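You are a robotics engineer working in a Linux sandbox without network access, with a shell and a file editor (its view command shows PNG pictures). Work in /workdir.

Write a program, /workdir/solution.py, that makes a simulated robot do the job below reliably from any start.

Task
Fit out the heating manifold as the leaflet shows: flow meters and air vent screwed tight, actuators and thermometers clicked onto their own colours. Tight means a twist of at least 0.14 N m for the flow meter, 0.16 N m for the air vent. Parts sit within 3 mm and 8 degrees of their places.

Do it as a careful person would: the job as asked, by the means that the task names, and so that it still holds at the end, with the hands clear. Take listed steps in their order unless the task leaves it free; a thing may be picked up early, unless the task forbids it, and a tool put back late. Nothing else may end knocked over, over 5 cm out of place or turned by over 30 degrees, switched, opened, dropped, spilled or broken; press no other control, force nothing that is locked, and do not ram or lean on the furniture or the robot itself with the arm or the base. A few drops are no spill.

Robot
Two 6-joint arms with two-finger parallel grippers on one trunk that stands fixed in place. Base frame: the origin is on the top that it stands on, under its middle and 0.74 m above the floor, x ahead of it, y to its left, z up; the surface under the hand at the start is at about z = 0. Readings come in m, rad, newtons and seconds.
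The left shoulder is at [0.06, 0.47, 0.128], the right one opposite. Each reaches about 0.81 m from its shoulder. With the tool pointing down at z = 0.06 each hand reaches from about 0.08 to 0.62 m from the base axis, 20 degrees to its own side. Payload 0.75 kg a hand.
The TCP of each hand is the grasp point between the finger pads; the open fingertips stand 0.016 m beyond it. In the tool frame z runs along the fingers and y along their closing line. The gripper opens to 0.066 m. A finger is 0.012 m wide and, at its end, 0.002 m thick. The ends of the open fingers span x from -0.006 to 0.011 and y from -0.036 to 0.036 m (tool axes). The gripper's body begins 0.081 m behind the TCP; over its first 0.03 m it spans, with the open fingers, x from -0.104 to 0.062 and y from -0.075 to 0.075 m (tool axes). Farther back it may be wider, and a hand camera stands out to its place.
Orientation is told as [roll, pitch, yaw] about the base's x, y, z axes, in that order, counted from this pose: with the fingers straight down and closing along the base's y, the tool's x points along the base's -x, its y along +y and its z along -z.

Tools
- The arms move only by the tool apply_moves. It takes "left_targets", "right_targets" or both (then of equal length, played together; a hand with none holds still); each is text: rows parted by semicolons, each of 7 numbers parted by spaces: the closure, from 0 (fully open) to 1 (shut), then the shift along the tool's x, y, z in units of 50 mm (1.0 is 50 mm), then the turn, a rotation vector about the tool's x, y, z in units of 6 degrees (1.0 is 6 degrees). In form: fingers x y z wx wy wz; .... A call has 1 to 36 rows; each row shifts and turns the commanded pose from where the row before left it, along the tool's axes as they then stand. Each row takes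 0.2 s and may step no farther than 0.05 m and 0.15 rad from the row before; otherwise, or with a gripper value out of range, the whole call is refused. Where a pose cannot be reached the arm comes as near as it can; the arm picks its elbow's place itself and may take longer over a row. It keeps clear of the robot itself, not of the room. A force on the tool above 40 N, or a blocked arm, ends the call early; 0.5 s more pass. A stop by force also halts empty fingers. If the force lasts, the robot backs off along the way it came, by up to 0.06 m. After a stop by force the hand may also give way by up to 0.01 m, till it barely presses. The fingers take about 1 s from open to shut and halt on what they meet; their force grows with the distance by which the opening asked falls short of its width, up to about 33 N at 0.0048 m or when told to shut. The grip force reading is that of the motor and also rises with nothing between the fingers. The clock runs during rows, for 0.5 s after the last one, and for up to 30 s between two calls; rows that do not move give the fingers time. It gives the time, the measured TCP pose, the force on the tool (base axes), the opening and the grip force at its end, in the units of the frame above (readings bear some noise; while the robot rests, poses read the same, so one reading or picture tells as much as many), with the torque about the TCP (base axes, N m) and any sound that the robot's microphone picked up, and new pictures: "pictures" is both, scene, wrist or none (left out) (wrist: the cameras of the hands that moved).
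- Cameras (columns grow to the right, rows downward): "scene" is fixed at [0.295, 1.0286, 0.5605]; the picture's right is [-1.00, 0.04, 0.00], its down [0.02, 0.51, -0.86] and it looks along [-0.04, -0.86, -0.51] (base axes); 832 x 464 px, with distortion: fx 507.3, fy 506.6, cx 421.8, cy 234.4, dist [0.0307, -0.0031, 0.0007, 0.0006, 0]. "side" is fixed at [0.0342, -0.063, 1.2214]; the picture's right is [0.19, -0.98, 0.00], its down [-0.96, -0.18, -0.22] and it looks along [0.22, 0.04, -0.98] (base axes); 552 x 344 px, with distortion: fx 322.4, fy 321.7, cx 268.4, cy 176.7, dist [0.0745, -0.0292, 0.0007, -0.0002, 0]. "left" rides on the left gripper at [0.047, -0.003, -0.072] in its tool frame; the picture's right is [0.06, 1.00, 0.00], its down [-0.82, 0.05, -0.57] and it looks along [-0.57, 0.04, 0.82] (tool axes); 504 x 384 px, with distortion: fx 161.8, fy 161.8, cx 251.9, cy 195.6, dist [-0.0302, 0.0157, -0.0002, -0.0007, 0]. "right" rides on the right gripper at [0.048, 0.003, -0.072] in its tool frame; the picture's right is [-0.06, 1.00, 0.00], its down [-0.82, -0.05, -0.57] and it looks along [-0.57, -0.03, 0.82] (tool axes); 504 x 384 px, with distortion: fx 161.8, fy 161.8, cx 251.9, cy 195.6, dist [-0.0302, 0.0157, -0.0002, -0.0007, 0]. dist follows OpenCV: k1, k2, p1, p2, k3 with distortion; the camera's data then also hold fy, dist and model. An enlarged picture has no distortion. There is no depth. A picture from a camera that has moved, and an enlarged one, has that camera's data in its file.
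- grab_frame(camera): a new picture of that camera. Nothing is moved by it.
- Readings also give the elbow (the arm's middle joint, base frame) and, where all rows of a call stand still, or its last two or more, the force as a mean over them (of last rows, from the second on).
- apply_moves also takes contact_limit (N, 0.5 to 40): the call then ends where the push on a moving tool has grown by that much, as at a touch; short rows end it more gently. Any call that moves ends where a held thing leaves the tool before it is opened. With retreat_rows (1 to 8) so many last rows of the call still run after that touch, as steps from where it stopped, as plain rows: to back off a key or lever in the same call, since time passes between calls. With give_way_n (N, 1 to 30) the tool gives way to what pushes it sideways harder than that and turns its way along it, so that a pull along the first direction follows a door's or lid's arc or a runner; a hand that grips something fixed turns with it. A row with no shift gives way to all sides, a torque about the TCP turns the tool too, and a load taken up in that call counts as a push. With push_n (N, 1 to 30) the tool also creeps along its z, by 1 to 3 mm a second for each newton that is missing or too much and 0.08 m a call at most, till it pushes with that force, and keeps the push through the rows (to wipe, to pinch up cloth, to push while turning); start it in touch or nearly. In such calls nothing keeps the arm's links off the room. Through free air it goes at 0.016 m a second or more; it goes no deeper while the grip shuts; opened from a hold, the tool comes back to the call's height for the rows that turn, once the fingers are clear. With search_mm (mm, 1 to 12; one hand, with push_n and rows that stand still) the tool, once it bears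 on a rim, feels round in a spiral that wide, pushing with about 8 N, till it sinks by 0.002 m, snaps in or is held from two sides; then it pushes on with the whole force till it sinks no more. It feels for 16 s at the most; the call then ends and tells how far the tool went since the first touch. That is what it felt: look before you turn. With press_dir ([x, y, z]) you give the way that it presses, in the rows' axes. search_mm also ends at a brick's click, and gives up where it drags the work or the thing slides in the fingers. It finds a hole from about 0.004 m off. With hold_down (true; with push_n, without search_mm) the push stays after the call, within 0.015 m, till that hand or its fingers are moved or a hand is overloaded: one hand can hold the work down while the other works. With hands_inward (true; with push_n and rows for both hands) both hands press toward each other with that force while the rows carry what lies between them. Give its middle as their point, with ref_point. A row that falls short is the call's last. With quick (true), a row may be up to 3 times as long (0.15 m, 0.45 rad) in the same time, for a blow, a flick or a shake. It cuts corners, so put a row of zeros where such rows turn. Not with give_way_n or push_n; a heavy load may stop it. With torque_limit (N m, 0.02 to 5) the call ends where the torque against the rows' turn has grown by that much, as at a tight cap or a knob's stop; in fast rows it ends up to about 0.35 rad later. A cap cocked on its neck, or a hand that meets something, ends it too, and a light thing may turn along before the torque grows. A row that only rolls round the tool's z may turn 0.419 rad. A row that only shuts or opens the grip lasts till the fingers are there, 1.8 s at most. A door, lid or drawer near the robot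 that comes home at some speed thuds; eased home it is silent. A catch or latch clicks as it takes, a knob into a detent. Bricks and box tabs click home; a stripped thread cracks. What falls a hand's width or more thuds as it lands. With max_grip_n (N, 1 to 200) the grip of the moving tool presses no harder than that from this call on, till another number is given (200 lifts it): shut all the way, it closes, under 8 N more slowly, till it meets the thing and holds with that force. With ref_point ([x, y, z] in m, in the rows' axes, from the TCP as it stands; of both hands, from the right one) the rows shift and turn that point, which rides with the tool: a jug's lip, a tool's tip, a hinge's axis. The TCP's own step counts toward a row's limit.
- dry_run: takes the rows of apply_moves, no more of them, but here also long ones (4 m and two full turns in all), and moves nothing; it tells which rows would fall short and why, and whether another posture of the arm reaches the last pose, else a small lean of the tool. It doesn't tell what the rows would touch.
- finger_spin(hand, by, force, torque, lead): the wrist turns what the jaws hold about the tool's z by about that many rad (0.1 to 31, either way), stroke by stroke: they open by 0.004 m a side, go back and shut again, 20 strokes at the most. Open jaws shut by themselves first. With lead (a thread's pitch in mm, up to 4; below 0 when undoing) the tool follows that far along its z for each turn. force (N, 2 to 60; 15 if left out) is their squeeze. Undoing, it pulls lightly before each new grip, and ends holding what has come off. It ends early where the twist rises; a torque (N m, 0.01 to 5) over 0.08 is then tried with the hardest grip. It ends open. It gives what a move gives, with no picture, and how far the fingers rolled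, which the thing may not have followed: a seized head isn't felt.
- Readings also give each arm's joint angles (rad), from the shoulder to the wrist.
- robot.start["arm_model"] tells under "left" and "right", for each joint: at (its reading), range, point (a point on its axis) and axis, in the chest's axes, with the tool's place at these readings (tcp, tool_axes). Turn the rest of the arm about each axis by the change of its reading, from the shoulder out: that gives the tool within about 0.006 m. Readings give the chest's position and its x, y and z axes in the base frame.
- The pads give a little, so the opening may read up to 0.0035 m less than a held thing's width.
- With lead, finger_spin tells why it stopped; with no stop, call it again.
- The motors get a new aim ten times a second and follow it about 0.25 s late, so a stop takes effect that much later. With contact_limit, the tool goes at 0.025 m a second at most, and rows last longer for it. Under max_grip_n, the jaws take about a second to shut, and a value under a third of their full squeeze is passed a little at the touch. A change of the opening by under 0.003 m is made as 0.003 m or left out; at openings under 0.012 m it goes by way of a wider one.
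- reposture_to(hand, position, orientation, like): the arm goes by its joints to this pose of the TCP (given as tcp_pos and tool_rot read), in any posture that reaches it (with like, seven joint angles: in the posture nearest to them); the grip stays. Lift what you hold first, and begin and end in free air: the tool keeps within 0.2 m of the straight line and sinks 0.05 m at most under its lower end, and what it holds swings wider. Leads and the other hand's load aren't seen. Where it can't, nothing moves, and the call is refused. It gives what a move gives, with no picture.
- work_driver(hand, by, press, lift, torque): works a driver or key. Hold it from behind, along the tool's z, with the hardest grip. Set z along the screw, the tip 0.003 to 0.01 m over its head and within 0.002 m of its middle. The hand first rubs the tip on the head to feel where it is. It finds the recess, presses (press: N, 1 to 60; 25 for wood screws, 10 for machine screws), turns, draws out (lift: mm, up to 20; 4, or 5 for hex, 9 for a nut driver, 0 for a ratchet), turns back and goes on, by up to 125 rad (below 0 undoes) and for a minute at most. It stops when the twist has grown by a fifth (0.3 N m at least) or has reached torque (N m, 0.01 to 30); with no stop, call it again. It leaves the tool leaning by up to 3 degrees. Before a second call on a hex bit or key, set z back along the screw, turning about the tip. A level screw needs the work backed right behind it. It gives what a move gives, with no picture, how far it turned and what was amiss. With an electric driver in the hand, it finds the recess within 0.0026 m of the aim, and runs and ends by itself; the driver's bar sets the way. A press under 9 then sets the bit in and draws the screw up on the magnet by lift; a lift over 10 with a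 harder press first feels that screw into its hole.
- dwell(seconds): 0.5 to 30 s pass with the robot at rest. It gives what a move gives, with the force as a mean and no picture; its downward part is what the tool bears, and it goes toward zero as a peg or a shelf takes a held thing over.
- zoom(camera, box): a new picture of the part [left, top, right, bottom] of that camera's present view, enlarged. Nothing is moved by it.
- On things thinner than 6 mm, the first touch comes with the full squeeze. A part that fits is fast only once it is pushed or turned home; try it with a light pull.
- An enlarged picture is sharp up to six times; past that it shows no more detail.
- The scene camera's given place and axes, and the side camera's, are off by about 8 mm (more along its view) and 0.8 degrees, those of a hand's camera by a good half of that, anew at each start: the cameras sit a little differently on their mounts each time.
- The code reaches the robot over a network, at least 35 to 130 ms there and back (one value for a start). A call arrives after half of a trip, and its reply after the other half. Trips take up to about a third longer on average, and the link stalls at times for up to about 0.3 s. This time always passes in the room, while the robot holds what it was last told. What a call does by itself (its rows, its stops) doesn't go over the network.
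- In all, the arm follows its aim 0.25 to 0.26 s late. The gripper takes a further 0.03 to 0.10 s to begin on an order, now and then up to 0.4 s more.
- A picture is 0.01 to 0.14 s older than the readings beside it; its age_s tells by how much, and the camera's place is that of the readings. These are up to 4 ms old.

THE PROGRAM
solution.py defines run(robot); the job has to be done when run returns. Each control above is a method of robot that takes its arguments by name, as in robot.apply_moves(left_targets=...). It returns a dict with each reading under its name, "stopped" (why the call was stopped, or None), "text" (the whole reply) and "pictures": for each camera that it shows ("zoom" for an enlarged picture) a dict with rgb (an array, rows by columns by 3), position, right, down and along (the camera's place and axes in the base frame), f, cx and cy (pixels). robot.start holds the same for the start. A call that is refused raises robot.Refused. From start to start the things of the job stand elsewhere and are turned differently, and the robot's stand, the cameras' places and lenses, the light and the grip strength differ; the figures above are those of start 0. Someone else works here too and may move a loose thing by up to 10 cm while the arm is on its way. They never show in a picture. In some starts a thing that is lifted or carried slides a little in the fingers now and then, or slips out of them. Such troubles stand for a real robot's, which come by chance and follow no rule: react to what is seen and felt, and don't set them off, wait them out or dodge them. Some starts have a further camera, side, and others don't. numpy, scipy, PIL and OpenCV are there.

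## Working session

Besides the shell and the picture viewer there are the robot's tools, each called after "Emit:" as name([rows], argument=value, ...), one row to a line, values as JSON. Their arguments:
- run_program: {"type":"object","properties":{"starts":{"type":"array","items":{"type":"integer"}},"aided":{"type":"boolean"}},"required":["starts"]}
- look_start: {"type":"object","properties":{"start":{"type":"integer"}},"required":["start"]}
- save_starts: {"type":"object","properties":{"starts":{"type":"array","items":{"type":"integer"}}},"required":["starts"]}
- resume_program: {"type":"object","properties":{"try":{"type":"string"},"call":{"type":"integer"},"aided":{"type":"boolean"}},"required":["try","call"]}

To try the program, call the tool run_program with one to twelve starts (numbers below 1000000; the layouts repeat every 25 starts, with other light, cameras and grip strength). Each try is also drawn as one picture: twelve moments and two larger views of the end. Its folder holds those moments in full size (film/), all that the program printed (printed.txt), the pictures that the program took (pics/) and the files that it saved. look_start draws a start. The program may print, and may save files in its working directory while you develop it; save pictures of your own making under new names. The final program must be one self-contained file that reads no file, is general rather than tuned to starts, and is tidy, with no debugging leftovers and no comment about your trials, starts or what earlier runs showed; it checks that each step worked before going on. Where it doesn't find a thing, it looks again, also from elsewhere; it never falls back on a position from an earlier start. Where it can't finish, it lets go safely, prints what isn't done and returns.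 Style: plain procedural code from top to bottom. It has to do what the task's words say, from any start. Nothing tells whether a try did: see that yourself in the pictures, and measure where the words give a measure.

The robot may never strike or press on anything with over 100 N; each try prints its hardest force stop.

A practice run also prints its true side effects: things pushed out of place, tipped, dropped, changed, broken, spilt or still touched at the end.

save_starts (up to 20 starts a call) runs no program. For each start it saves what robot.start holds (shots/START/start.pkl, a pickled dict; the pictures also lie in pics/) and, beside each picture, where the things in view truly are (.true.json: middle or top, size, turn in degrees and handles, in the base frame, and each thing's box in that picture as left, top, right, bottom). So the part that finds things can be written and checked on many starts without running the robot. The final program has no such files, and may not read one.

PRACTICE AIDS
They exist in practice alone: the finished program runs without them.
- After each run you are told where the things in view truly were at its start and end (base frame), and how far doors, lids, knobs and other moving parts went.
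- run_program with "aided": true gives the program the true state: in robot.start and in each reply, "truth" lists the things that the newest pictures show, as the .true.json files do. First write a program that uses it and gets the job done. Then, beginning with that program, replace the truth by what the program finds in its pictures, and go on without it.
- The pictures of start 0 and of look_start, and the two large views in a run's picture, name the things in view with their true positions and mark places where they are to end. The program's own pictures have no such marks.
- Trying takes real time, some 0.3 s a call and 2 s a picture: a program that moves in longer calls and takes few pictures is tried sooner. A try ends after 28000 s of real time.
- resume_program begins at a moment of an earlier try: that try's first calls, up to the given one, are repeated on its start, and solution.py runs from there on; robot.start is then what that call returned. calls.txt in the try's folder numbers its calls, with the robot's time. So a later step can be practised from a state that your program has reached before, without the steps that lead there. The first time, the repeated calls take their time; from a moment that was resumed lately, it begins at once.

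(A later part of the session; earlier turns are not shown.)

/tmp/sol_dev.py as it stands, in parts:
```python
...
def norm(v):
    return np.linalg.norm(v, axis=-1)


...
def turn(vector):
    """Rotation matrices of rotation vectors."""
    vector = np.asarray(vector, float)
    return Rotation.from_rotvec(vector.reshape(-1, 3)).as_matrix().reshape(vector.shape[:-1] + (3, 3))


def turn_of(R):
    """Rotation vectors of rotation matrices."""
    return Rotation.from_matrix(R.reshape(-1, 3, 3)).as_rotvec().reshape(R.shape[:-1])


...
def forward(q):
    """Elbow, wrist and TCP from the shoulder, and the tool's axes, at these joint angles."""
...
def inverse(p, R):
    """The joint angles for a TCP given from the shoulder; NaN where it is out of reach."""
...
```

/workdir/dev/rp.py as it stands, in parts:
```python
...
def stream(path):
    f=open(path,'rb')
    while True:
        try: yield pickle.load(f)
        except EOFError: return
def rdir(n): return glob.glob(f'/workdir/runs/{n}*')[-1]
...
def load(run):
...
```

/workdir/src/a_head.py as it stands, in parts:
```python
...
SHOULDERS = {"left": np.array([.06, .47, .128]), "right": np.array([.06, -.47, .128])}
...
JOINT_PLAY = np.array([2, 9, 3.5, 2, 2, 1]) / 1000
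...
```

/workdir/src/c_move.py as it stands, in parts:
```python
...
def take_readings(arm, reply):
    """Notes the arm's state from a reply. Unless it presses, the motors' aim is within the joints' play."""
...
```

```bash
cd /workdir; cat runs/027_start5/printed.txt; X="saved|settle|again|found" ./lg 027 0 140 130
```

```text
[0] ===== valve insert 7 t 637.000 
[0] plan valve insert [-9. 2.45 -9. 2.46 -9. 2.45 1.82 2.44] mount [1.68 1.69] pick [-1. 2. -1. 2. -1. 2. 1.42 2. ]
[0] -> 2.457 right [328.06 -392.72 16.1 ] direct 0.019 [2. 0. 25.] 0.000
[2] ===== valve insert 7 t 644.900 the part is not seen where it was
[24] ===== valve insert 7 t 688.100 
[24] plan valve insert [-9. 2.45 -9. 2.46 1.87 2.45 -9. 1.98] mount [1.68 1.69] pick [-1. 2. -1. 2. 1.47 2. -1. 1.72]
[24] -> 2.462 right [483.03 -288.94 15.99] direct 0.019 [2. 0. 25.] 0.000
[31] gripped 17.700 32.900 [-0.08 -1.02 20.73] [0.01 0. -1. ] [2. 0. 25.]
[35] held 0.783 210 [0. 0.12 -0.92] [0.22 -0.91 0. ]
[35] home 0.568 337 [0.42 0.46 -0.33 7.34 0.03 -10.91]
[39] above 0.0,0.0,15.7 t0.4 Fz1
[40] push 2 0 0.3,-0.6,12.0 t0.1 Fz3
[41] push 2 0 0.4,-0.4,10.9 t0.2 Fz7
[42] push 4 0 0.4,-0.1,10.4 t0.3 Fz10
[43] push 4 2 0.5,-0.1,10.4 t0.3 Fz9
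[47] held 0.714 199 [-0.5 -0.05 0.23] [0.08 -1.63 -0. ]
[47] home 0.639 338 [0.61 0.66 0.06 -2.87 -0.14 -9.54]
[53] above -1.5,0.2,15.3 t0.3 Fz-2
[54] push 2 0 1.7,0.9,13.4 t0.5 Fz3
[55] push 2 0 1.1,0.4,11.7 t0.5 Fz3
[56] push 2 0 0.9,0.1,10.6 t0.5 Fz4
[57] push 4 0 0.9,0.1,10.5 t0.5 Fz6
[58] push 4 2 1.0,0.3,9.9 t0.5 Fz6
[62] held 0.746 199 [-0.05 0.05 0.01] [-0.21 -0.15 -0.01]
[62] home 0.657 337 [0.56 0.88 0.22 -2.3 -0.12 -9.55]
[68] above -1.7,0.2,16.6 t0.2 Fz-1
[69] push 2 0 1.5,1.7,14.3 t0.6 Fz1
[70] push 2 0 1.6,1.8,13.5 t0.6 Fz4
[71] push 4 0 1.5,0.7,12.2 t0.5 Fz7
[72] push 4 2 0.9,0.5,9.6 t0.4 Fz2
[73] push 4 2 1.0,0.5,9.5 t0.6 Fz10
[74] push 4 0 -0.0,0.1,9.5 t0.6 Fz13
[75] push 8 2 0.0,0.1,9.5 t0.7 Fz14
[76] push 13 0 0.0,0.1,9.5 t0.7 Fz18
[77] push 18 0 0.0,0.1,9.5 t0.7 Fz22
[80] ===== valve insert 7 t 777.600 
[82] home 0.565 288 [0.46 0.54 1.34 -1.01 -2.71 -7.27]
[82] inspect valve insert 0.747 177 [0.32 0.83 7.35] [0.05 -0.12]
[85] push 4 0 0.8,-1.8,8.0 t0.3 Fz7
[86] push 4 0 0.6,-1.7,6.3 t0.1 Fz13
[87] push 4 0 0.6,-1.8,5.2 t0.2 Fz14
[88] push 10 0 0.7,-1.9,4.0 t0.3 Fz18
[89] push 16 0 0.5,-2.2,2.2 t0.3 Fz22
[90] push 16 0 0.5,-2.4,1.2 t0.3 Fz22
[91] push 22 0 0.3,-2.5,-0.1 t0.3 Fz23
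[92] push 28 0 0.3,-2.4,-0.1 t0.3 Fz27
[95] home 0.582 282 [0.27 0.39 1.49 -0.33 -0.45 -5.72]
[95] inspect valve insert 0.749 145 [0.24 0.89 -1.65] [-0.13 -0.76]
[95] pressed 0
[95] ===== orange actuator 7 t 795.100 
[95] plan orange actuator [-9. 2.5] mount [2. 2.] pick [-1. 2.]
[95] -> 2.500 right [341.95 -232.96 19.12] direct 0.039 [-17.05 0. 16. ] 60.000
[102] gripped 36.900 32.500 [-18.4 0.41 13.29] [0.87 0.01 -0.5 ] [-17.05 0. 16. ]
[106] held 0.730 388 [0.15 -0.14 -0.31] [0.44 -0.27 0.76]
[106] home 0.739 558 [0.63 -0.1 -0.59 1.12 -0.59 -3.01]
[113] above -0.5,1.4,36.0 t0.3 Fz-4
[114] push 2 0 -0.6,-1.3,31.4 t0.3 Fz3
[115] push 2 0 0.3,-0.6,25.9 t0.3 Fz3
[116] push 4 0 -0.1,-2.3,15.5 t0.8 Fz3
[117] push 4 0 1.5,1.3,12.9 t0.7 Fz10
[118] push 4 0 1.9,1.6,12.6 t1.0 Fz11
[119] push 8 2 -0.6,-0.3,4.6 t0.3 Fz6
[120] push 8 2 0.7,1.4,1.6 t0.3 Fz14
[121] push 8 2 0.8,1.4,1.5 t0.4 Fz11
[122] push 13 0 0.7,1.5,1.5 t0.5 Fz16
[123] push 18 0 0.7,1.4,1.3 t0.5 Fz18
[126] ===== orange actuator 7 t 858.600 
[128] home 0.619 40 [0.91 0.67 0.51 0.17 -0.63 -0.45]
[128] inspect orange actuator 0.704 394 [-0.12 0.13 2.45] [-0.17 0.04]
[133] push 4 0 0.4,2.3,3.3 t0.1 Fz3
[134] push 4 0 0.8,3.1,3.2 t0.3 Fz12
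[135] push 10 0 1.2,3.0,3.1 t0.7 Fz18
[136] > apply_moves {} heard: snap
[136] push 16 0 1.1,2.7,2.0 t0.7 Fz20
[137] push 22 0 1.1,2.7,2.0 t0.7 Fz24
[138] push 28 0 1.1,2.7,2.0 t0.7 Fz28
```

```bash
cd /workdir && X="saved|settle|again|found" ./lg 027 139 400 130 | awk 'NR<75'; X="saved|settle" ./lg 027 3 24 130 | grep found
```

```text
[141] home 0.616 42 [1. 0.19 0.12 0.2 -0.33 -0.5 ]
[141] inspect orange actuator 0.705 383 [-0.18 0.2 1.43] [-0.16 0.12]
[141] pressed 0
[141] ===== red thermometer 9 t 880.000 
[141] plan red thermometer [3.03 1.62] mount [2. 2.] pick [2. 1.78]
[141] -> 3.034 left [89.52 109.97 14.82] direct 0.037 [2. 0. 26.] 0.000
[150] gripped 35.400 32.600 [1.86 -1.54 24.39] [0. 0.01 -1. ] [2. 0. 26.]
[153] held 0.951 207 [0.15 -0.75 -0.14] [3.68 0.95 0.01]
[153] home 0.690 107 [1.27 -0.34 0.59 0.03 -0.66 0.77]
[156] above -0.0,0.2,19.3 t0.4 Fz2
[157] push 2 0 -0.5,0.4,15.7 t0.1 Fz3
[158] push 2 0 0.5,-0.1,11.9 t0.2 Fz4
[159] push 2 0 0.4,0.1,9.5 t0.2 Fz8
[160] push 2 0 0.8,0.2,8.1 t0.2 Fz8
[161] push 4 0 -0.5,-0.1,5.5 t0.2 Fz14
[162] push 4 0 -0.2,-0.3,4.3 t0.3 Fz18
[163] > apply_moves {} heard: snap
[163] push 8 2 -0.3,-0.3,1.7 t0.3 Fz13
[164] push 8 2 -0.4,-0.3,1.3 t0.2 Fz16
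[165] push 13 0 -0.3,-0.3,0.2 t0.3 Fz18
[166] push 18 0 -0.3,-0.3,0.1 t0.3 Fz19
[169] ===== red thermometer 9 t 928.400 
[171] home 0.000 0 [0. 0. 0. 0. 0. 0.]
[171] home 0.000 0 [0. 0. 0. 0. 0. 0.]
[171] ===== red thermometer 9 t 931.400 the manifold is not where it was
[176] home 0.000 0 [0. 0. 0. 0. 0. 0.]
[176] home 0.000 0 [0. 0. 0. 0. 0. 0.]
[178] home 0.566 36 [0.15 -0.81 -1.4 0.29 -0.27 0.07]
[178] inspect red thermometer 0.974 167 [-0.05 0.58 2.41] [0. 0.09]
[178] ===== red thermometer 9 t 945.500 
[180] home 0.000 0 [0. 0. 0. 0. 0. 0.]
[180] home 0.000 0 [0. 0. 0. 0. 0. 0.]
[180] ===== red thermometer 9 t 950.700 the manifold is not where it was
[185] home 0.000 13 [0.01 -0.53 0.07 0.02 -0. 0. ]
[185] home 0.000 13 [0.06 -0.68 0.02 0. 0. 0.03]
[187] home 0.646 46 [0.34 -0.58 -2.01 0.39 -0.14 0.16]
[187] inspect red thermometer 0.972 165 [0.09 0.74 2.91] [-0.09 0.01]
[187] ===== red thermometer 9 t 964.600 
[189] home 0.000 0 [0. 0. 0. 0. 0. 0.]
[189] home 0.000 0 [0. 0. 0. 0. 0. 0.]
[189] ===== red thermometer 9 t 969.800 the manifold is not where it was
[194] home 0.000 0 [0. 0. 0. 0. 0. 0.]
[194] home 0.000 0 [0. 0. 0. 0. 0. 0.]
[196] home 0.657 46 [0.51 -0.73 -2.1 0.43 -0.18 0.25]
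[196] inspect red thermometer 0.978 164 [-0.09 0.7 3.15] [-0.09 0.11]
[196] ===== red thermometer 9 t 983.400 
[198] home 0.000 0 [0. 0. 0. 0. 0. 0.]
[198] home 0.000 0 [0. 0. 0. 0. 0. 0.]
[198] ===== red thermometer 9 t 988.600 the manifold is not where it was
[203] home 0.000 0 [0. 0. 0. 0. 0. 0.]
[203] home 0.000 0 [0. 0. 0. 0. 0. 0.]
[205] home 0.699 46 [0.23 -0.69 -2.04 0.41 -0.12 0.11]
[205] inspect red thermometer 0.976 149 [-0.12 0.48 2.99] [-0. 0.57]
[205] ===== red thermometer 9 t 1002.200 
[207] home 0.000 0 [0. 0. 0. 0. 0. 0.]
[207] home 0.000 0 [0. 0. 0. 0. 0. 0.]
[207] ===== red thermometer 9 t 1007.400 the manifold is not where it was
[212] home 0.722 12 [-0.12 -0.5 0.12 0.01 -0.01 -0.06]
[212] inspect red thermometer 0.967 167 [0.1 0.42 0.73] [0.06 -0.69]
[212] ===== red thermometer 9 t 1018.800 
[214] home 0.000 0 [0. 0. 0. 0. 0. 0.]
[214] home 0.000 0 [0. 0. 0. 0. 0. 0.]
[214] ===== red thermometer 9 t 1024.000 the manifold is not where it was
[219] home 0.000 12 [-0.06 -0.56 0.08 0.02 -0. -0.03]
[219] home 0.000 12 [-0.04 -0.68 0.02 0. -0. -0.02]
[221] home 0.710 39 [-0.15 -0.94 -1.6 0.34 -0.27 -0.08]
[221] inspect red thermometer 0.974 167 [-0.02 0.6 2.68] [-0.07 0.09]
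[221] ===== red thermometer 9 t 1037.600 
[223] home 0.000 0 [0. 0. 0. 0. 0. 0.]
[223] home 0.000 0 [0. 0. 0. 0. 0. 0.]
[223] FAILED the red thermometer could not be fitted: the manifold is not where it was
[223] ===== blue thermometer 10 t 1042.800 
[223] plan blue thermometer [3. -9.] mount [2. 2.] pick [2. -1.]
[223] -> 2.999 left [85.4 341.75 14.15] direct 0.037 [-0.74 0. 25.82] 7.500
[5] found valve insert 0.368 [0.5 33. 0.11 0. 0.5 ] [314.88 -449.66 15.85] [-0.04 0.02 1. ]
[7] found valve insert 0.450 [0.44 42. 0.28 0. 0.69] [321.58 -446.38 15.92] [-0.02 0. 1. ]
[9] found flow meter 0.022 [0.01 53. 0.73 0. -0.98] [300.02 -730.52 11.46] [0.95 0.29 -0.14]
[9] found flow meter -0.020 [0.01 55. 0.66 0. -0.99] [304.11 -733.73 11.31] [0.99 0. -0.14]
[9] found flow meter 0.163 [0.04 50. 0.92 0. -0.98] [362.06 -733.79 11.48] [-0.86 0.5 -0.15]
[9] found flow meter 0.312 [0.09 52. 0.73 0. -0.28] [284.07 -713.21 11.43] [0.99 0.08 -0.14]
[9] found valve insert 0.460 [0.51 40. 0.2 0. 0.28] [320.74 -448.91 15.92] [0.03 0.07 1. ]
[9] found valve insert 0.350 [0.4 24. 0.36 0. -0.07] [701.56 -236.82 9.57] [-0.98 0.1 0.19]
[9] found flow meter 0.373 [0.07 51. 0.9 0. -0.35] [364.23 -729.6 11.22] [-0.8 0.58 -0.16]
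[9] found flow meter 0.319 [0.1 52. 0.74 0. -0.3 ] [283.03 -713.14 11.35] [0.99 0.08 -0.14]
[9] found valve insert 0.350 [0.4 24. 0.36 0. -0.07] [701.56 -236.82 9.57] [-0.98 0.1 0.19]
[9] found flow meter 0.095 [0.03 57. 0.51 0. -0.4 ] [293.07 -713.66 18.96] [0.94 -0.01 0.34]
[9] found flow meter 0.152 [0.03 49. 0.93 0. -0.98] [360.76 -734.7 11.48] [-0.94 0.32 -0.13]
[9] found flow meter 0.209 [0.05 53. 0.72 0. -0.49] [291.24 -719.77 11.37] [0.94 0.31 -0.13]
[11] found valve insert 0.632 [0.63 47. 0.25 0. 0.61] [326.44 -449.28 15.79] [-0.01 0.05 1. ]
[11] found flow meter 0.267 [0.28 31. 0.41 0. -0.19] [733.51 -514.38 11.06] [0.1 -0.98 -0.15]
[14] found valve insert 0.596 [0.57 43. 0.3 0. 0.39] [323.44 -448.53 15.82] [0.02 -0.01 1. ]
[24] found valve insert 0.444 [0.49 54. 0.14 0. 0.54] [314.23 -452.6 16.26] [-0.03 -0.01 1. ]
[24] found valve insert 0.884 [0.74 58. 0.44 0. 0.77] [318.9 -452.5 9.73] [0.23 0.96 0.17]
```

View /workdir/runs/027_start5/film.png

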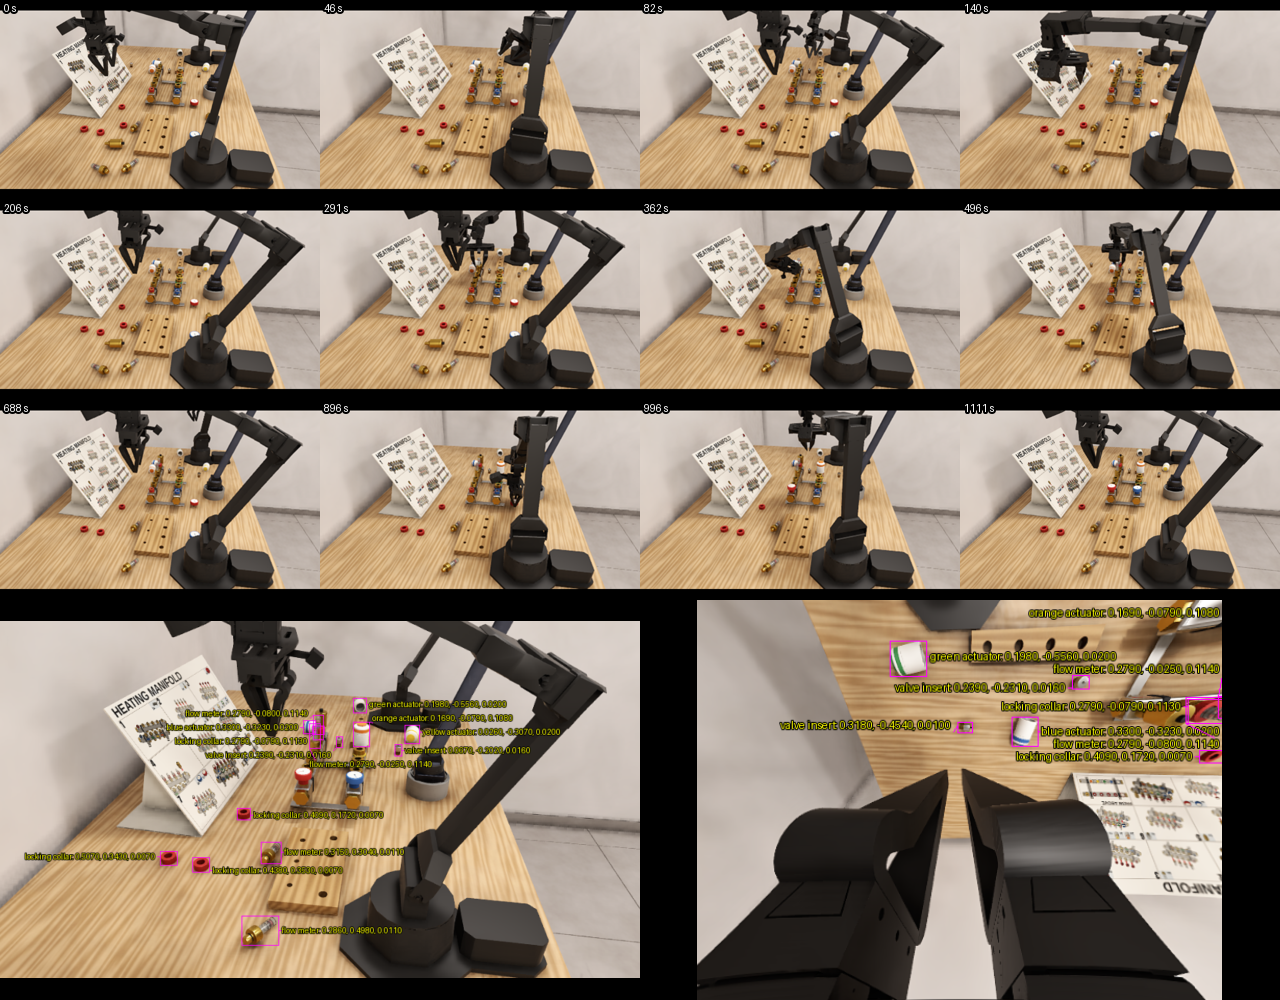

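```bash
cd /workdir && X="saved|again|found" ./lg 027 24 56 110 | grep -v -E "plan|home|held"; X="saved|again|found" ./lg 027 95 116 110 | grep -E "settle|gripped|push";  X="saved|again|found" ./lg 027 224 400 110 | grep -v -E "plan|settle" | head -24
```

```text
[24] ===== valve insert 7 t 688.100 
[24] -> 2.462 right [483.03 -288.94 15.99] direct 0.019 [2. 0. 25.] 0.000
[27] settle [4.15 -0.2 -6.75]
[28] settle [-2.1 -1.01 -8.33]
[29] settle [-3.22 -1.44 -8.33]
[30] settle [-2.13 -0.74 -4.34]
[31] gripped 17.700 32.900 [-0.08 -1.02 20.73] [0.01 0. -1. ] [2. 0. 25.]
[36] settle [0.99 0.02 -0.46]
[37] settle [-0.01 0.69 0.74]
[38] settle [-1.95 0.92 0.04]
[39] settle [0.02 0.01 -0.55]
[39] above 0.0,0.0,15.7 t0.4 Fz1
[40] push 2 0 0.3,-0.6,12.0 t0.1 Fz3
[41] push 2 0 0.4,-0.4,10.9 t0.2 Fz7
[42] push 4 0 0.4,-0.1,10.4 t0.3 Fz10
[43] push 4 2 0.5,-0.1,10.4 t0.3 Fz9
[48] settle [-0.14 -0.9 4.05]
[49] settle [-0.23 -1.1 -0.94]
[50] settle [0.15 -1.38 -2.95]
[51] settle [-0.6 -1.43 -1.76]
[52] settle [-1.03 -0.12 -0.86]
[53] settle [-0.7 0.22 -0.96]
[53] above -1.5,0.2,15.3 t0.3 Fz-2
[54] push 2 0 1.7,0.9,13.4 t0.5 Fz3
[55] push 2 0 1.1,0.4,11.7 t0.5 Fz3
[56] push 2 0 0.9,0.1,10.6 t0.5 Fz4
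[98] settle [0.37 -0.32 -0.86]
[99] settle [-1.01 -1.71 -0.73]
[100] settle [-1.86 -2.93 -1.62]
[101] settle [-0.78 -0.96 -2.26]
[102] gripped 36.900 32.500 [-18.4 0.41 13.29] [0.87 0.01 -0.5 ] [-17.05 0. 16. ]
[107] settle [-1.1 -0.52 -2.05]
[108] settle [-0.97 -0.69 -3.35]
[109] settle [2.13 -0.55 -0.6 ]
[110] settle [1.5 -2.38 -2.17]
[111] settle [-0.57 0.35 0.92]
[112] settle [-0.53 1.74 1.79]
[113] settle [-0.52 1.37 1. ]
[114] push 2 0 -0.6,-1.3,31.4 t0.3 Fz3
[115] push 2 0 0.3,-0.6,25.9 t0.3 Fz3
[116] push 4 0 -0.1,-2.3,15.5 t0.8 Fz3
[228] gripped 35.100 33.300 [-1.37 0.27 25.34] [0.14 -0.01 -0.99] [-0.74 0. 25.82]
[231] held 0.892 209 [-0.13 0.47 -0.04] [-0.68 0.5 -0.09]
[231] home 0.642 96 [0.64 0.55 1.42 -2.07 -0.04 -1.72]
[238] above 0.0,-0.9,17.7 t0.2 Fz1
[239] push 2 0 -0.1,-0.7,17.4 t0.2 Fz3
[240] push 4 0 0.0,-0.6,15.6 t0.1 Fz1
[241] push 4 0 -0.1,-0.5,15.0 t0.3 Fz3
[242] push 4 2 0.4,0.3,12.5 t0.3 Fz3
[243] push 4 2 -0.1,-0.6,10.0 t0.1 Fz2
[244] push 4 2 -0.2,-0.2,9.4 t0.2 Fz3
[245] push 4 0 0.1,-0.4,6.2 t0.2 Fz8
[246] push 4 0 0.0,-0.6,4.9 t0.3 Fz11
[247] push 8 2 0.1,-0.4,3.7 t0.3 Fz16
[248] push 13 0 0.1,-0.4,3.5 t0.3 Fz17
[249] push 18 0 0.1,-0.4,3.3 t0.3 Fz19
[252] ===== blue thermometer 10 t 1089.200 
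[254] home 0.626 46 [0.68 -0.38 -0.13 -0.29 1.09 0.34]
[254] inspect blue thermometer 0.949 184 [-0.33 0.23 4.57] [0.06 0.38]
[256] push 4 0 -0.0,0.5,4.9 t0.4 Fz9
[257] push 4 0 0.2,0.0,4.8 t0.2 Fz15
[258] push 10 0 0.2,-0.0,4.6 t0.3 Fz20
[259] > apply_moves {} heard: snap
[259] push 16 0 -0.3,0.6,1.2 t0.3 Fz19
[260] push 16 0 -0.3,0.5,0.6 t0.3 Fz20
```

```bash
cd /workdir && cat dev/t_aim.py
```

```text
def levers(q):
    """per joint: gravity torque per unit weight at elbow, wrist, tcp, and tool x offset"""
    def hs(q):
        e,w,p,R=forward(q); return np.array([e[2],w[2],p[2],R[2,0]*.1])
    return np.array([(hs(q+1e-6*np.eye(6)[k])-hs(q))/1e-6 for k in range(6)])
def jw(q):
    w=forward(q)[1]; return np.array([(forward(q+1e-6*np.eye(6)[k])[1]-w)/1e-6 for k in range(3)])
def track(calls,side):
    r=calls[0][2]; a=dict(side=side,aim=None); take_readings(a,r); out=[]; prev=None
    for n,(name,k,r) in enumerate(calls):
        if name!='apply_moves' or side+'_targets' not in k: continue
        p=np.zeros(3); R=np.eye(3); steps=[]
        rows=[np.array(row.split(),float) for row in k[side+'_targets'].split(';')]
        for v in rows: p=p+R@v[1:4]*.05; R=R@turn(v[4:]*np.radians(6))
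        q0=a['q'].copy(); take_readings(a,r); F=np.array(r.get(side+'_mean force',r[side+'_contact_force']))
        rest=0
        while rest<len(rows) and abs(rows[-1-rest][1:]).max()==0: rest+=1
        out.append(dict(n=n,p=p,R=R,q=a['q'].copy(),q0=q0,F=F,M=np.array(r[side+'_moment']),rest=rest,rows=len(rows),text=r['text']))
    return out
data=[]
for r in ['013_start5','013_start1']+SETS:
    c=load(r)[0]
    for side in SHOULDERS:
        t=track(c,side)
        for a,b in zip(t,t[1:]):
            if min(a['rest'],b['rest'])>=1 and 'short' not in b['text'] and b['rows']<36 and a['rows']<36: data.append((a,b,levers(a['q']),levers(b['q']),jw(a['q'])@a['F'],jw(b['q'])@b['F']))
print(len(data))
def aim(q,L,tau,x):
    e=np.zeros(6); e[1]=L[1]@x[:4]; e[2]=L[2,1:]@x[4:7]; e[3]=L[3,2:]@x[7:9]; e[4]=L[4,2:]@x[9:11]; e[5]=L[5,3]*x[11]; e[:3]-=tau*x[12:15]; return q+e
def res(x):
    out=[]
    for a,b,La,Lb,ta,tb in data:
        p,R=forward(aim(a['q'],La,ta,x))[2:]; out.append(inverse(p+R@b['p'],R@b['R'])-aim(b['q'],Lb,tb,x))
    return np.nan_to_num(np.array(out))*1000
print('raw',np.median(abs(res(np.zeros(15))),0))
s=least_squares(lambda x:res(x).ravel(),np.zeros(15),loss='soft_l1',f_scale=2,x_scale=.01); np.set_printoptions(precision=4); print(s.x,1/s.x[12:]); np.set_printoptions(precision=2)
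print('fit',np.median(abs(res(s.x)),0)); print(res(s.x)[:22])
print('---')
def res2(x,mode):
    out=[]
    for a,b,La,Lb,ta,tb in data:
        p,R=forward(aim(a['q'],La,ta,x))[2:]; pm,Rm=forward(a['q'])[2:]
        if mode==1: g=p+Rm@b['p'],R@b['R']
        if mode==2: g=p+Rm@b['p'],Rm@b['R']
        if mode==3: g=pm+Rm@b['p'],Rm@b['R']
        if mode==4: g=pm+R@b['p'],R@b['R']
        out.append(inverse(*g)-aim(b['q'],Lb,tb,x))
    return np.nan_to_num(np.array(out))*1000
for mode in (1,2,3,4):
    s2=least_squares(lambda x:res2(x,mode).ravel(),np.zeros(15),loss='soft_l1',f_scale=2,x_scale=.01,max_nfev=8); print(mode,np.median(abs(res2(s2.x,mode)),0),s2.x*1000)
r=res(s.x); L=np.array([norm(d[1]['p']) for d in data]); A=np.array([norm(turn_of(d[1]['R'])) for d in data])
for lo,hi in ((0,.01),(.01,.05),(.05,.15),(.15,.3),(.3,1)):
    k=(L>=lo)&(L<hi); print(lo,hi,k.sum(),np.median(abs(r[k]),0))
print(data[16][1]['text'])
```

```bash
cd /workdir && cat > dev/t_play.py <<'E'
def track(calls,side):
    a=dict(side=side,aim=None,pressing=False,clicks=0); take_readings(a,calls[0][2]); out=[]
    for n,(name,k,r) in enumerate(calls):
        if name!='apply_moves' or side+'_targets' not in k: continue
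        rows=np.array([row.split() for row in k[side+'_targets'].split(';')],float)
        q0=a['q'].copy(); p,R=forward(q0)[2:]; path=[q0]
        for v in rows: p=p+R@v[1:4]*.05; R=R@turn(v[4:]*np.radians(6)); path.append(inverse(p,R))
        take_readings(a,r); path=np.array(path); rest=0
        while rest<len(rows) and abs(rows[-1-rest][1:]).max()==0: rest+=1
        out.append(dict(n=n,q0=q0,q=a['q'].copy(),path=path,rest=rest,stop=bool(r['stopped']),L=norm(rows[:,1:4]).sum()*.05,A=norm(rows[:,4:]).sum()*.105,cl=rows[0,0],F=np.array(r.get(side+'_mean force',r[side+'_contact_force'])),gap=a['gap'],side=side))
    return out
def tags(run):
    d={}
    for l in open(rdir(run)+'/out.txt'):
        w=l.split()
        if l[0]=='[' and len(w)>1 and w[1] in('settle','push'): d[int(w[0][1:-1])]=w[1]
    return d
T=[]
for run in sys.argv[1:]:
    c=list(stream(rdir(run)+'/calls.pkl')); tg=tags(run)
    for side in SHOULDERS: T.append([dict(m,tag=tg.get(m['n']),run=run) for m in track(c,side)])
    del c
pickle.dump(T,open('/tmp/T.pkl','wb'))
E
./rx dev/t_play.py 026 027; cat > /tmp/k.py <<'E'
T=pickle.load(open('/tmp/T.pkl','rb')); np.set_printoptions(precision=0)
for t in T[3:4]:
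    for m in t:
        if 24<m['n']<56 or 95<m['n']<114: print(m['n'],(m['tag'] or '-')[:3],'L%3.0f'%(m['L']*1000),'dc',(m['path'][-1]-m['q0'])[:5]*1000,'dq',(m['q']-m['q0'])[:5]*1000,'F',m['F'],'r%.2f'%norm(forward(m['q'])[1][:2]))
E
./rx /tmp/k.py | sed -E 's/\. / /g; s/\.\]/]/g; s/ +/ /g'
```

```text
25 - L646 dc [1584 778 -497 121 -554] dq [1579 792 -499 107 -539] F [-9 -3 -0] r0.47
27 set L 32 dc [ 11 33 56 -8 -102] dq [ 8 40 38 -6 -104] F [-0 -1 3] r0.47
28 set L 24 dc [ 3 25 44 3 -58] dq [ 4 23 48 0 -62] F [3 1 4] r0.47
29 set L 11 dc [ -3 -18 -7 1 6] dq [-0 -0 0 0 5] F [-1 -1 -4] r0.47
30 set L 9 dc [ 0 -16 -5 0 0] dq [ 0 -9 -0 0 -0] F [ 1 1 -6] r0.47
31 - L 0 dc [0 0 0 0 0] dq [-0 0 -0 4 0] F [ 2 1 -2] r0.47
32 - L 58 dc [ -7 -78 -80 3 149] dq [ -2 -85 -68 2 143] F [ 4 1 -4] r0.46
33 - L581 dc [ 892 -221 166 12 64] dq [ 893 -242 177 -24 53] F [-0 0 3] r0.40
34 - L 5 dc [ -4 10 -15 33 13] dq [ -0 12 -10 31 16] F [-3 -8 -2] r0.41
36 set L 13 dc [ -6 24 10 5 -21] dq [ -7 24 1 1 -18] F [-1 -2 1] r0.41
37 set L 7 dc [ 2 6 14 4 -19] dq [ 2 6 8 1 -14] F [1 1 4] r0.41
38 set L 6 dc [ -2 -18 6 3 -5] dq [ 0 -0 3 8 -3] F [ 3 8 -0] r0.41
39 set L 2 dc [-2 -2 3 -5 -2] dq [-6 1 1 2 0] F [3 9 1] r0.41
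40 pus L 11 dc [ 4 20 9 -7 -10] dq [ 4 -1 14 -9 -18] F [0 2 3] r0.41
41 pus L 4 dc [ 0 4 7 0 -12] dq [-0 1 2 -0 -4] F [0 1 7] r0.41
42 pus L 3 dc [ 0 3 4 -0 -3] dq [ 0 -0 2 0 -4] F [ 0 1 10] r0.41
43 pus L 47 dc [ 0 1 1 0 -1] dq [ 1 2 -2 -3 3] F [-0 -2 9] r0.41
44 - L 10 dc [ -0 -17 -9 -3 5] dq [0 0 0 0 0] F [-0 -2 -4] r0.41
45 - L 33 dc [ -3 -34 -65 7 91] dq [ -0 -14 -59 0 83] F [ 0 2 -5] r0.41
46 - L 8 dc [ 0 -8 17 5 -13] dq [ 1 -9 5 6 -6] F [ 3 11 0] r0.41
48 set L 18 dc [-1 48 -5 -1 4] dq [-3 18 3 2 2] F [-2 -2 1] r0.42
49 set L 12 dc [ 3 18 16 -2 -21] dq [ 0 15 17 0 -25] F [1 1 5] r0.42
50 set L 1 dc [ 2 3 -8 -3 6] dq [ 2 7 -2 -6 3] F [-2 -7 -0] r0.42
51 set L 9 dc [ -3 -18 -6 4 3] dq [ 1 0 -4 1 7] F [-1 -1 -5] r0.42
52 set L 2 dc [-2 -3 -2 2 -4] dq [-2 0 -4 8 0] F [ 0 0 -4] r0.42
53 set L 1 dc [ 3 -4 7 -6 -4] dq [ 0 0 0 -1 -2] F [ 2 7 -2] r0.42
54 pus L 11 dc [ 1 20 10 -5 -11] dq [ 0 -2 9 -11 -18] F [1 3 3] r0.42
55 pus L 2 dc [ 0 2 4 0 -6] dq [ 1 1 5 -0 -5] F [1 3 3] r0.42
96 - L409 dc [-421 189 91 -355 96] dq [-423 174 69 -336 104] F [1 1 3] r0.43
98 set L 34 dc [ 2 67 34 -24 -59] dq [ 0 65 38 -24 -66] F [ 1 -0 3] r0.43
99 set L 22 dc [ 2 40 21 -5 -54] dq [ 1 35 28 -4 -59] F [0 2 3] r0.43
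100 set L 2 dc [ 2 6 -11 -0 9] dq [ 0 11 -8 0 16] F [-6 -6 1] r0.43
101 set L 8 dc [ 2 -18 -4 -1 -7] dq [ 2 -1 0 -2 -10] F [ 1 0 -4] r0.43
102 - L 0 dc [0 0 0 0 0] dq [ 1 1 1 -1 -5] F [ 1 1 -1] r0.43
103 - L 57 dc [ -8 -111 -43 16 119] dq [ -1 -105 -43 16 121] F [ 1 0 -6] r0.43
104 - L233 dc [ 456 -376 231 -565 -312] dq [ 455 -380 230 -573 -309] F [2 9 0] r0.34
105 - L187 dc [ 293 -64 394 -563 -451] dq [ 299 -87 401 -567 -441] F [-0 0 3] r0.27
107 set L 15 dc [ -2 39 15 -49 -3] dq [ 3 44 11 -47 3] F [-1 -0 3] r0.27
108 set L 9 dc [ -6 -18 -7 4 -6] dq [ -5 -0 1 4 -10] F [-1 3 -6] r0.27
109 set L 12 dc [ -3 27 14 -36 -5] dq [-11 8 13 -48 -9] F [-1 1 3] r0.27
110 set L 3 dc [ 8 -2 -7 15 7] dq [ 0 -2 0 21 -3] F [ 1 -4 -2] r0.27
111 set L 3 dc [ 8 3 -6 -6 10] dq [ 7 -1 -9 5 4] F [ 2 -7 -2] r0.27
112 set L 3 dc [ 1 4 7 -11 6] dq [ 4 5 1 -22 10] F [ 0 -2 3] r0.27
113 set L 4 dc [ -4 -16 2 11 -5] dq [-1 1 -1 8 -2] F [-0 7 -4] r0.27
```

```bash
cd /workdir && cat > /tmp/k.py <<'E'
T=pickle.load(open('/tmp/T.pkl','rb')); np.set_printoptions(precision=1)
def jac(q):
    p,R=forward(q+np.vstack([np.zeros(6),np.eye(6)*1e-6]))[2:]; return np.hstack([(p[1:]-p[0])/1e-6,turn_of(R[1:]@R[0].T)/1e-6])
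for t in T:
    for m in t:
        m['r']=norm(forward(m['q'])[1][:2]); m['dc']=m['path'][-1]-m['q0']; m['dq']=m['q']-m['q0']; m['J']=jac(m['q'])
def sim(j,d0,d1,thr,mix):
    errs=[]
    for t in T:
        b=0
        for m in t:
            d=(d0+d1*(m['r']-.4))/1000; c=np.nan_to_num(m['path'][:,j]-m['q0'][j]); dq=m['dq'][j]
            s=b
            for step in np.diff(c): s=np.clip(s+step,-d,d)
            pred=c[-1]+b-s
            if m['tag']=='settle': errs.append(dq-pred)
            if m['stop']: b=0
            elif m['tag']=='push': b=b+c[-1]-dq
            else:
                a=np.clip(b+c[-1]-dq,-d,d)
                b=(mix*s+(1-mix)*a) if abs(pred)>thr/1000 and (dq*pred>0 and abs(dq)>thr/1000) else a
    return np.array(errs)*1000
f=lambda e: np.sqrt((e**2).mean())
for j in range(5):
    best=[]
    for d0 in ([1,2,3,4] if j!=1 and j!=2 else [2,3,4,5,6] if j==2 else [7,9,10,11,12,13,15]):
        for d1 in ([0] if j!=1 else [0,15,30]):
            for thr,mix in ((1,0),(2,.5),(2,1),(10,1),(10,.5),(30,1)): best.append((f(sim(j,d0,d1,thr,mix)),d0,d1,thr,mix))
    best.sort(); print(j,'now %.2f'%f(sim(j,JOINT_PLAY[j]*1000,0,1,0)),[('%.2f'%b[0],)+b[1:] for b in best[:4]])
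E
./rx /tmp/k.py
```

```text
0 now 2.54 [('2.26', 3, 0, 2, 0.5), ('2.32', 4, 0, 2, 0.5), ('2.32', 3, 0, 10, 0.5), ('2.33', 3, 0, 2, 1)]
1 now 6.69 [('2.65', 13, 30, 2, 1), ('2.67', 13, 30, 10, 1), ('2.67', 13, 15, 2, 1), ('2.68', 12, 30, 2, 1)]
2 now 5.61 [('4.29', 6, 0, 2, 1), ('4.32', 5, 0, 2, 1), ('4.37', 6, 0, 2, 0.5), ('4.40', 6, 0, 10, 1)]
3 now 3.60 [('3.35', 2, 0, 2, 0.5), ('3.39', 3, 0, 2, 0.5), ('3.40', 2, 0, 2, 1), ('3.45', 1, 0, 2, 1)]
4 now 4.38 [('4.04', 3, 0, 2, 0.5), ('4.07', 4, 0, 2, 0.5), ('4.12', 4, 0, 10, 0.5), ('4.14', 2, 0, 2, 1)]
```

```bash
cd /workdir && sed -i "s/gap=a\['gap'\],side=side/gap=a['gap'],side=side,M=np.array(r[side+'_moment'])/" dev/t_play.py && ./rx dev/t_play.py 026 027 && cat > /tmp/k.py <<'E'
T=pickle.load(open('/tmp/T.pkl','rb')); np.set_printoptions(precision=2)
def jac(q):
    p,R=forward(q+np.vstack([np.zeros(6),np.eye(6)*1e-6]))[2:]; return np.hstack([(p[1:]-p[0])/1e-6,turn_of(R[1:]@R[0].T)/1e-6])
for t in T:
    for m in t:
        m['r']=norm(forward(m['q'])[1][:2]); m['dc']=m['path'][-1]-m['q0']; m['dq']=m['q']-m['q0']; m['J']=jac(m['q']); m['tau']=m['J']@np.append(m['F'],m['M'])
for j,d in enumerate([3,13,6,2,3]):
    X=[];Y=[];Z=[]
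    for t in T:
        b=0; prev=None; d_=d/1000
        for m in t:
            c=np.nan_to_num(m['path'][:,j]-m['q0'][j]); dq=m['dq'][j]; s=b
            for step in np.diff(c): s=np.clip(s+step,-d_,d_)
            pred=c[-1]+b-s
            if m['tag']=='settle' and abs(dq)>.003 and abs(pred)>.001 and prev['tag']!='push':
                X.append([np.sign(dq),b*1000,prev['tau'][j],dq*1000,1,*(np.sign(m['dq'][[k for k in range(5) if k!=j]])),m['tau'][j]]); Y.append((c[-1]-dq)*1000); Z.append((dq-pred)*1000)
            if m['stop']: b=0
            elif m['tag']=='push': b=b+c[-1]-dq
            else: b=s if abs(pred)>.002 and dq*pred>0 and abs(dq)>.002 else np.clip(b+c[-1]-dq,-d_,d_)
            prev=m
    X,Y=np.array(X),np.array(Y); print(j,len(Y),'B rms %.2f'%np.sqrt(np.mean(np.square(Z))))
    for cols in ([0,1],[0,2],[0,1,2],[0,1,2,3,4],[0,1,2,3,4,5,6,7,8],[0,1,2,3,4,9]):
        w=np.linalg.lstsq(X[:,cols],Y,rcond=None)[0]; print('    ',cols,'%.2f'%np.std(Y-X[:,cols]@w),w)
E
./rx /tmp/k.py
```

```text
0 29 B rms 3.30
     [0, 1] 3.06 [ 2.08 -1.07]
     [0, 2] 3.34 [0.21 3.59]
     [0, 1, 2] 2.92 [ 1.98 -0.93  2.32]
     [0, 1, 2, 3, 4] 2.88 [ 1.32 -0.85  2.    0.04  0.75]
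     [0, 1, 2, 3, 4, 5, 6, 7, 8] 2.36 [ 0.76 -0.79  2.07 -0.    0.53 -0.04  1.68 -1.68  1.23]
     [0, 1, 2, 3, 4, 9] 2.59 [ 0.87 -0.82  2.55  0.01  0.69 -3.22]
1 57 B rms 4.22
     [0, 1] 4.18 [12.23 -0.98]
     [0, 2] 8.20 [5.51 3.44]
     [0, 1, 2] 4.10 [12.33 -0.94  0.78]
     [0, 1, 2, 3, 4] 4.00 [11.66 -0.93  0.73  0.03 -0.51]
     [0, 1, 2, 3, 4, 5, 6, 7, 8] 3.89 [11.76 -0.93  0.86  0.03 -0.57 -0.57  0.53  0.61  0.15]
     [0, 1, 2, 3, 4, 9] 3.94 [11.06 -0.95  0.71  0.03 -0.5  -0.87]
2 67 B rms 5.01
     [0, 1] 4.93 [ 6.53 -1.18]
     [0, 2] 5.42 [4.24 2.73]
     [0, 1, 2] 4.75 [ 6.25 -0.86  1.18]
     [0, 1, 2, 3, 4] 4.73 [ 5.53 -0.88  1.04  0.01  0.66]
     [0, 1, 2, 3, 4, 5, 6, 7, 8] 4.56 [ 7.3  -0.88  1.18  0.01  0.76 -0.   -1.03  0.17  1.81]
     [0, 1, 2, 3, 4, 9] 4.72 [ 5.02 -0.85  1.09  0.01  0.65 -0.27]
3 54 B rms 4.36
     [0, 1] 4.16 [ 0.34 -1.08]
     [0, 2] 4.38 [-0.54  5.92]
     [0, 1, 2] 3.99 [ 0.3  -1.03  5.37]
     [0, 1, 2, 3, 4] 3.74 [-0.28 -1.08  9.17  0.02  0.35]
     [0, 1, 2, 3, 4, 5, 6, 7, 8] 3.60 [-0.52 -1.14 10.03  0.02  0.29 -0.55 -0.57  0.29 -0.83]
     [0, 1, 2, 3, 4, 9] 3.47 [-0.3  -0.95 10.11  0.02  0.35 -7.45]
4 77 B rms 4.80
     [0, 1] 4.63 [ 1.5  -0.79]
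     [0, 2] 4.95 [ 0.04 -0.28]
     [0, 1, 2] 4.62 [ 1.48 -0.78 -0.11]
     [0, 1, 2, 3, 4] 4.59 [ 0.93 -0.86 -0.05  0.01 -0.55]
     [0, 1, 2, 3, 4, 5, 6, 7, 8] 4.59 [ 0.84 -0.84 -0.08  0.01 -0.64  0.23  0.1   0.02 -0.06]
     [0, 1, 2, 3, 4, 9] 4.54 [ 0.23 -0.78 -0.27  0.01 -0.48  0.65]
```

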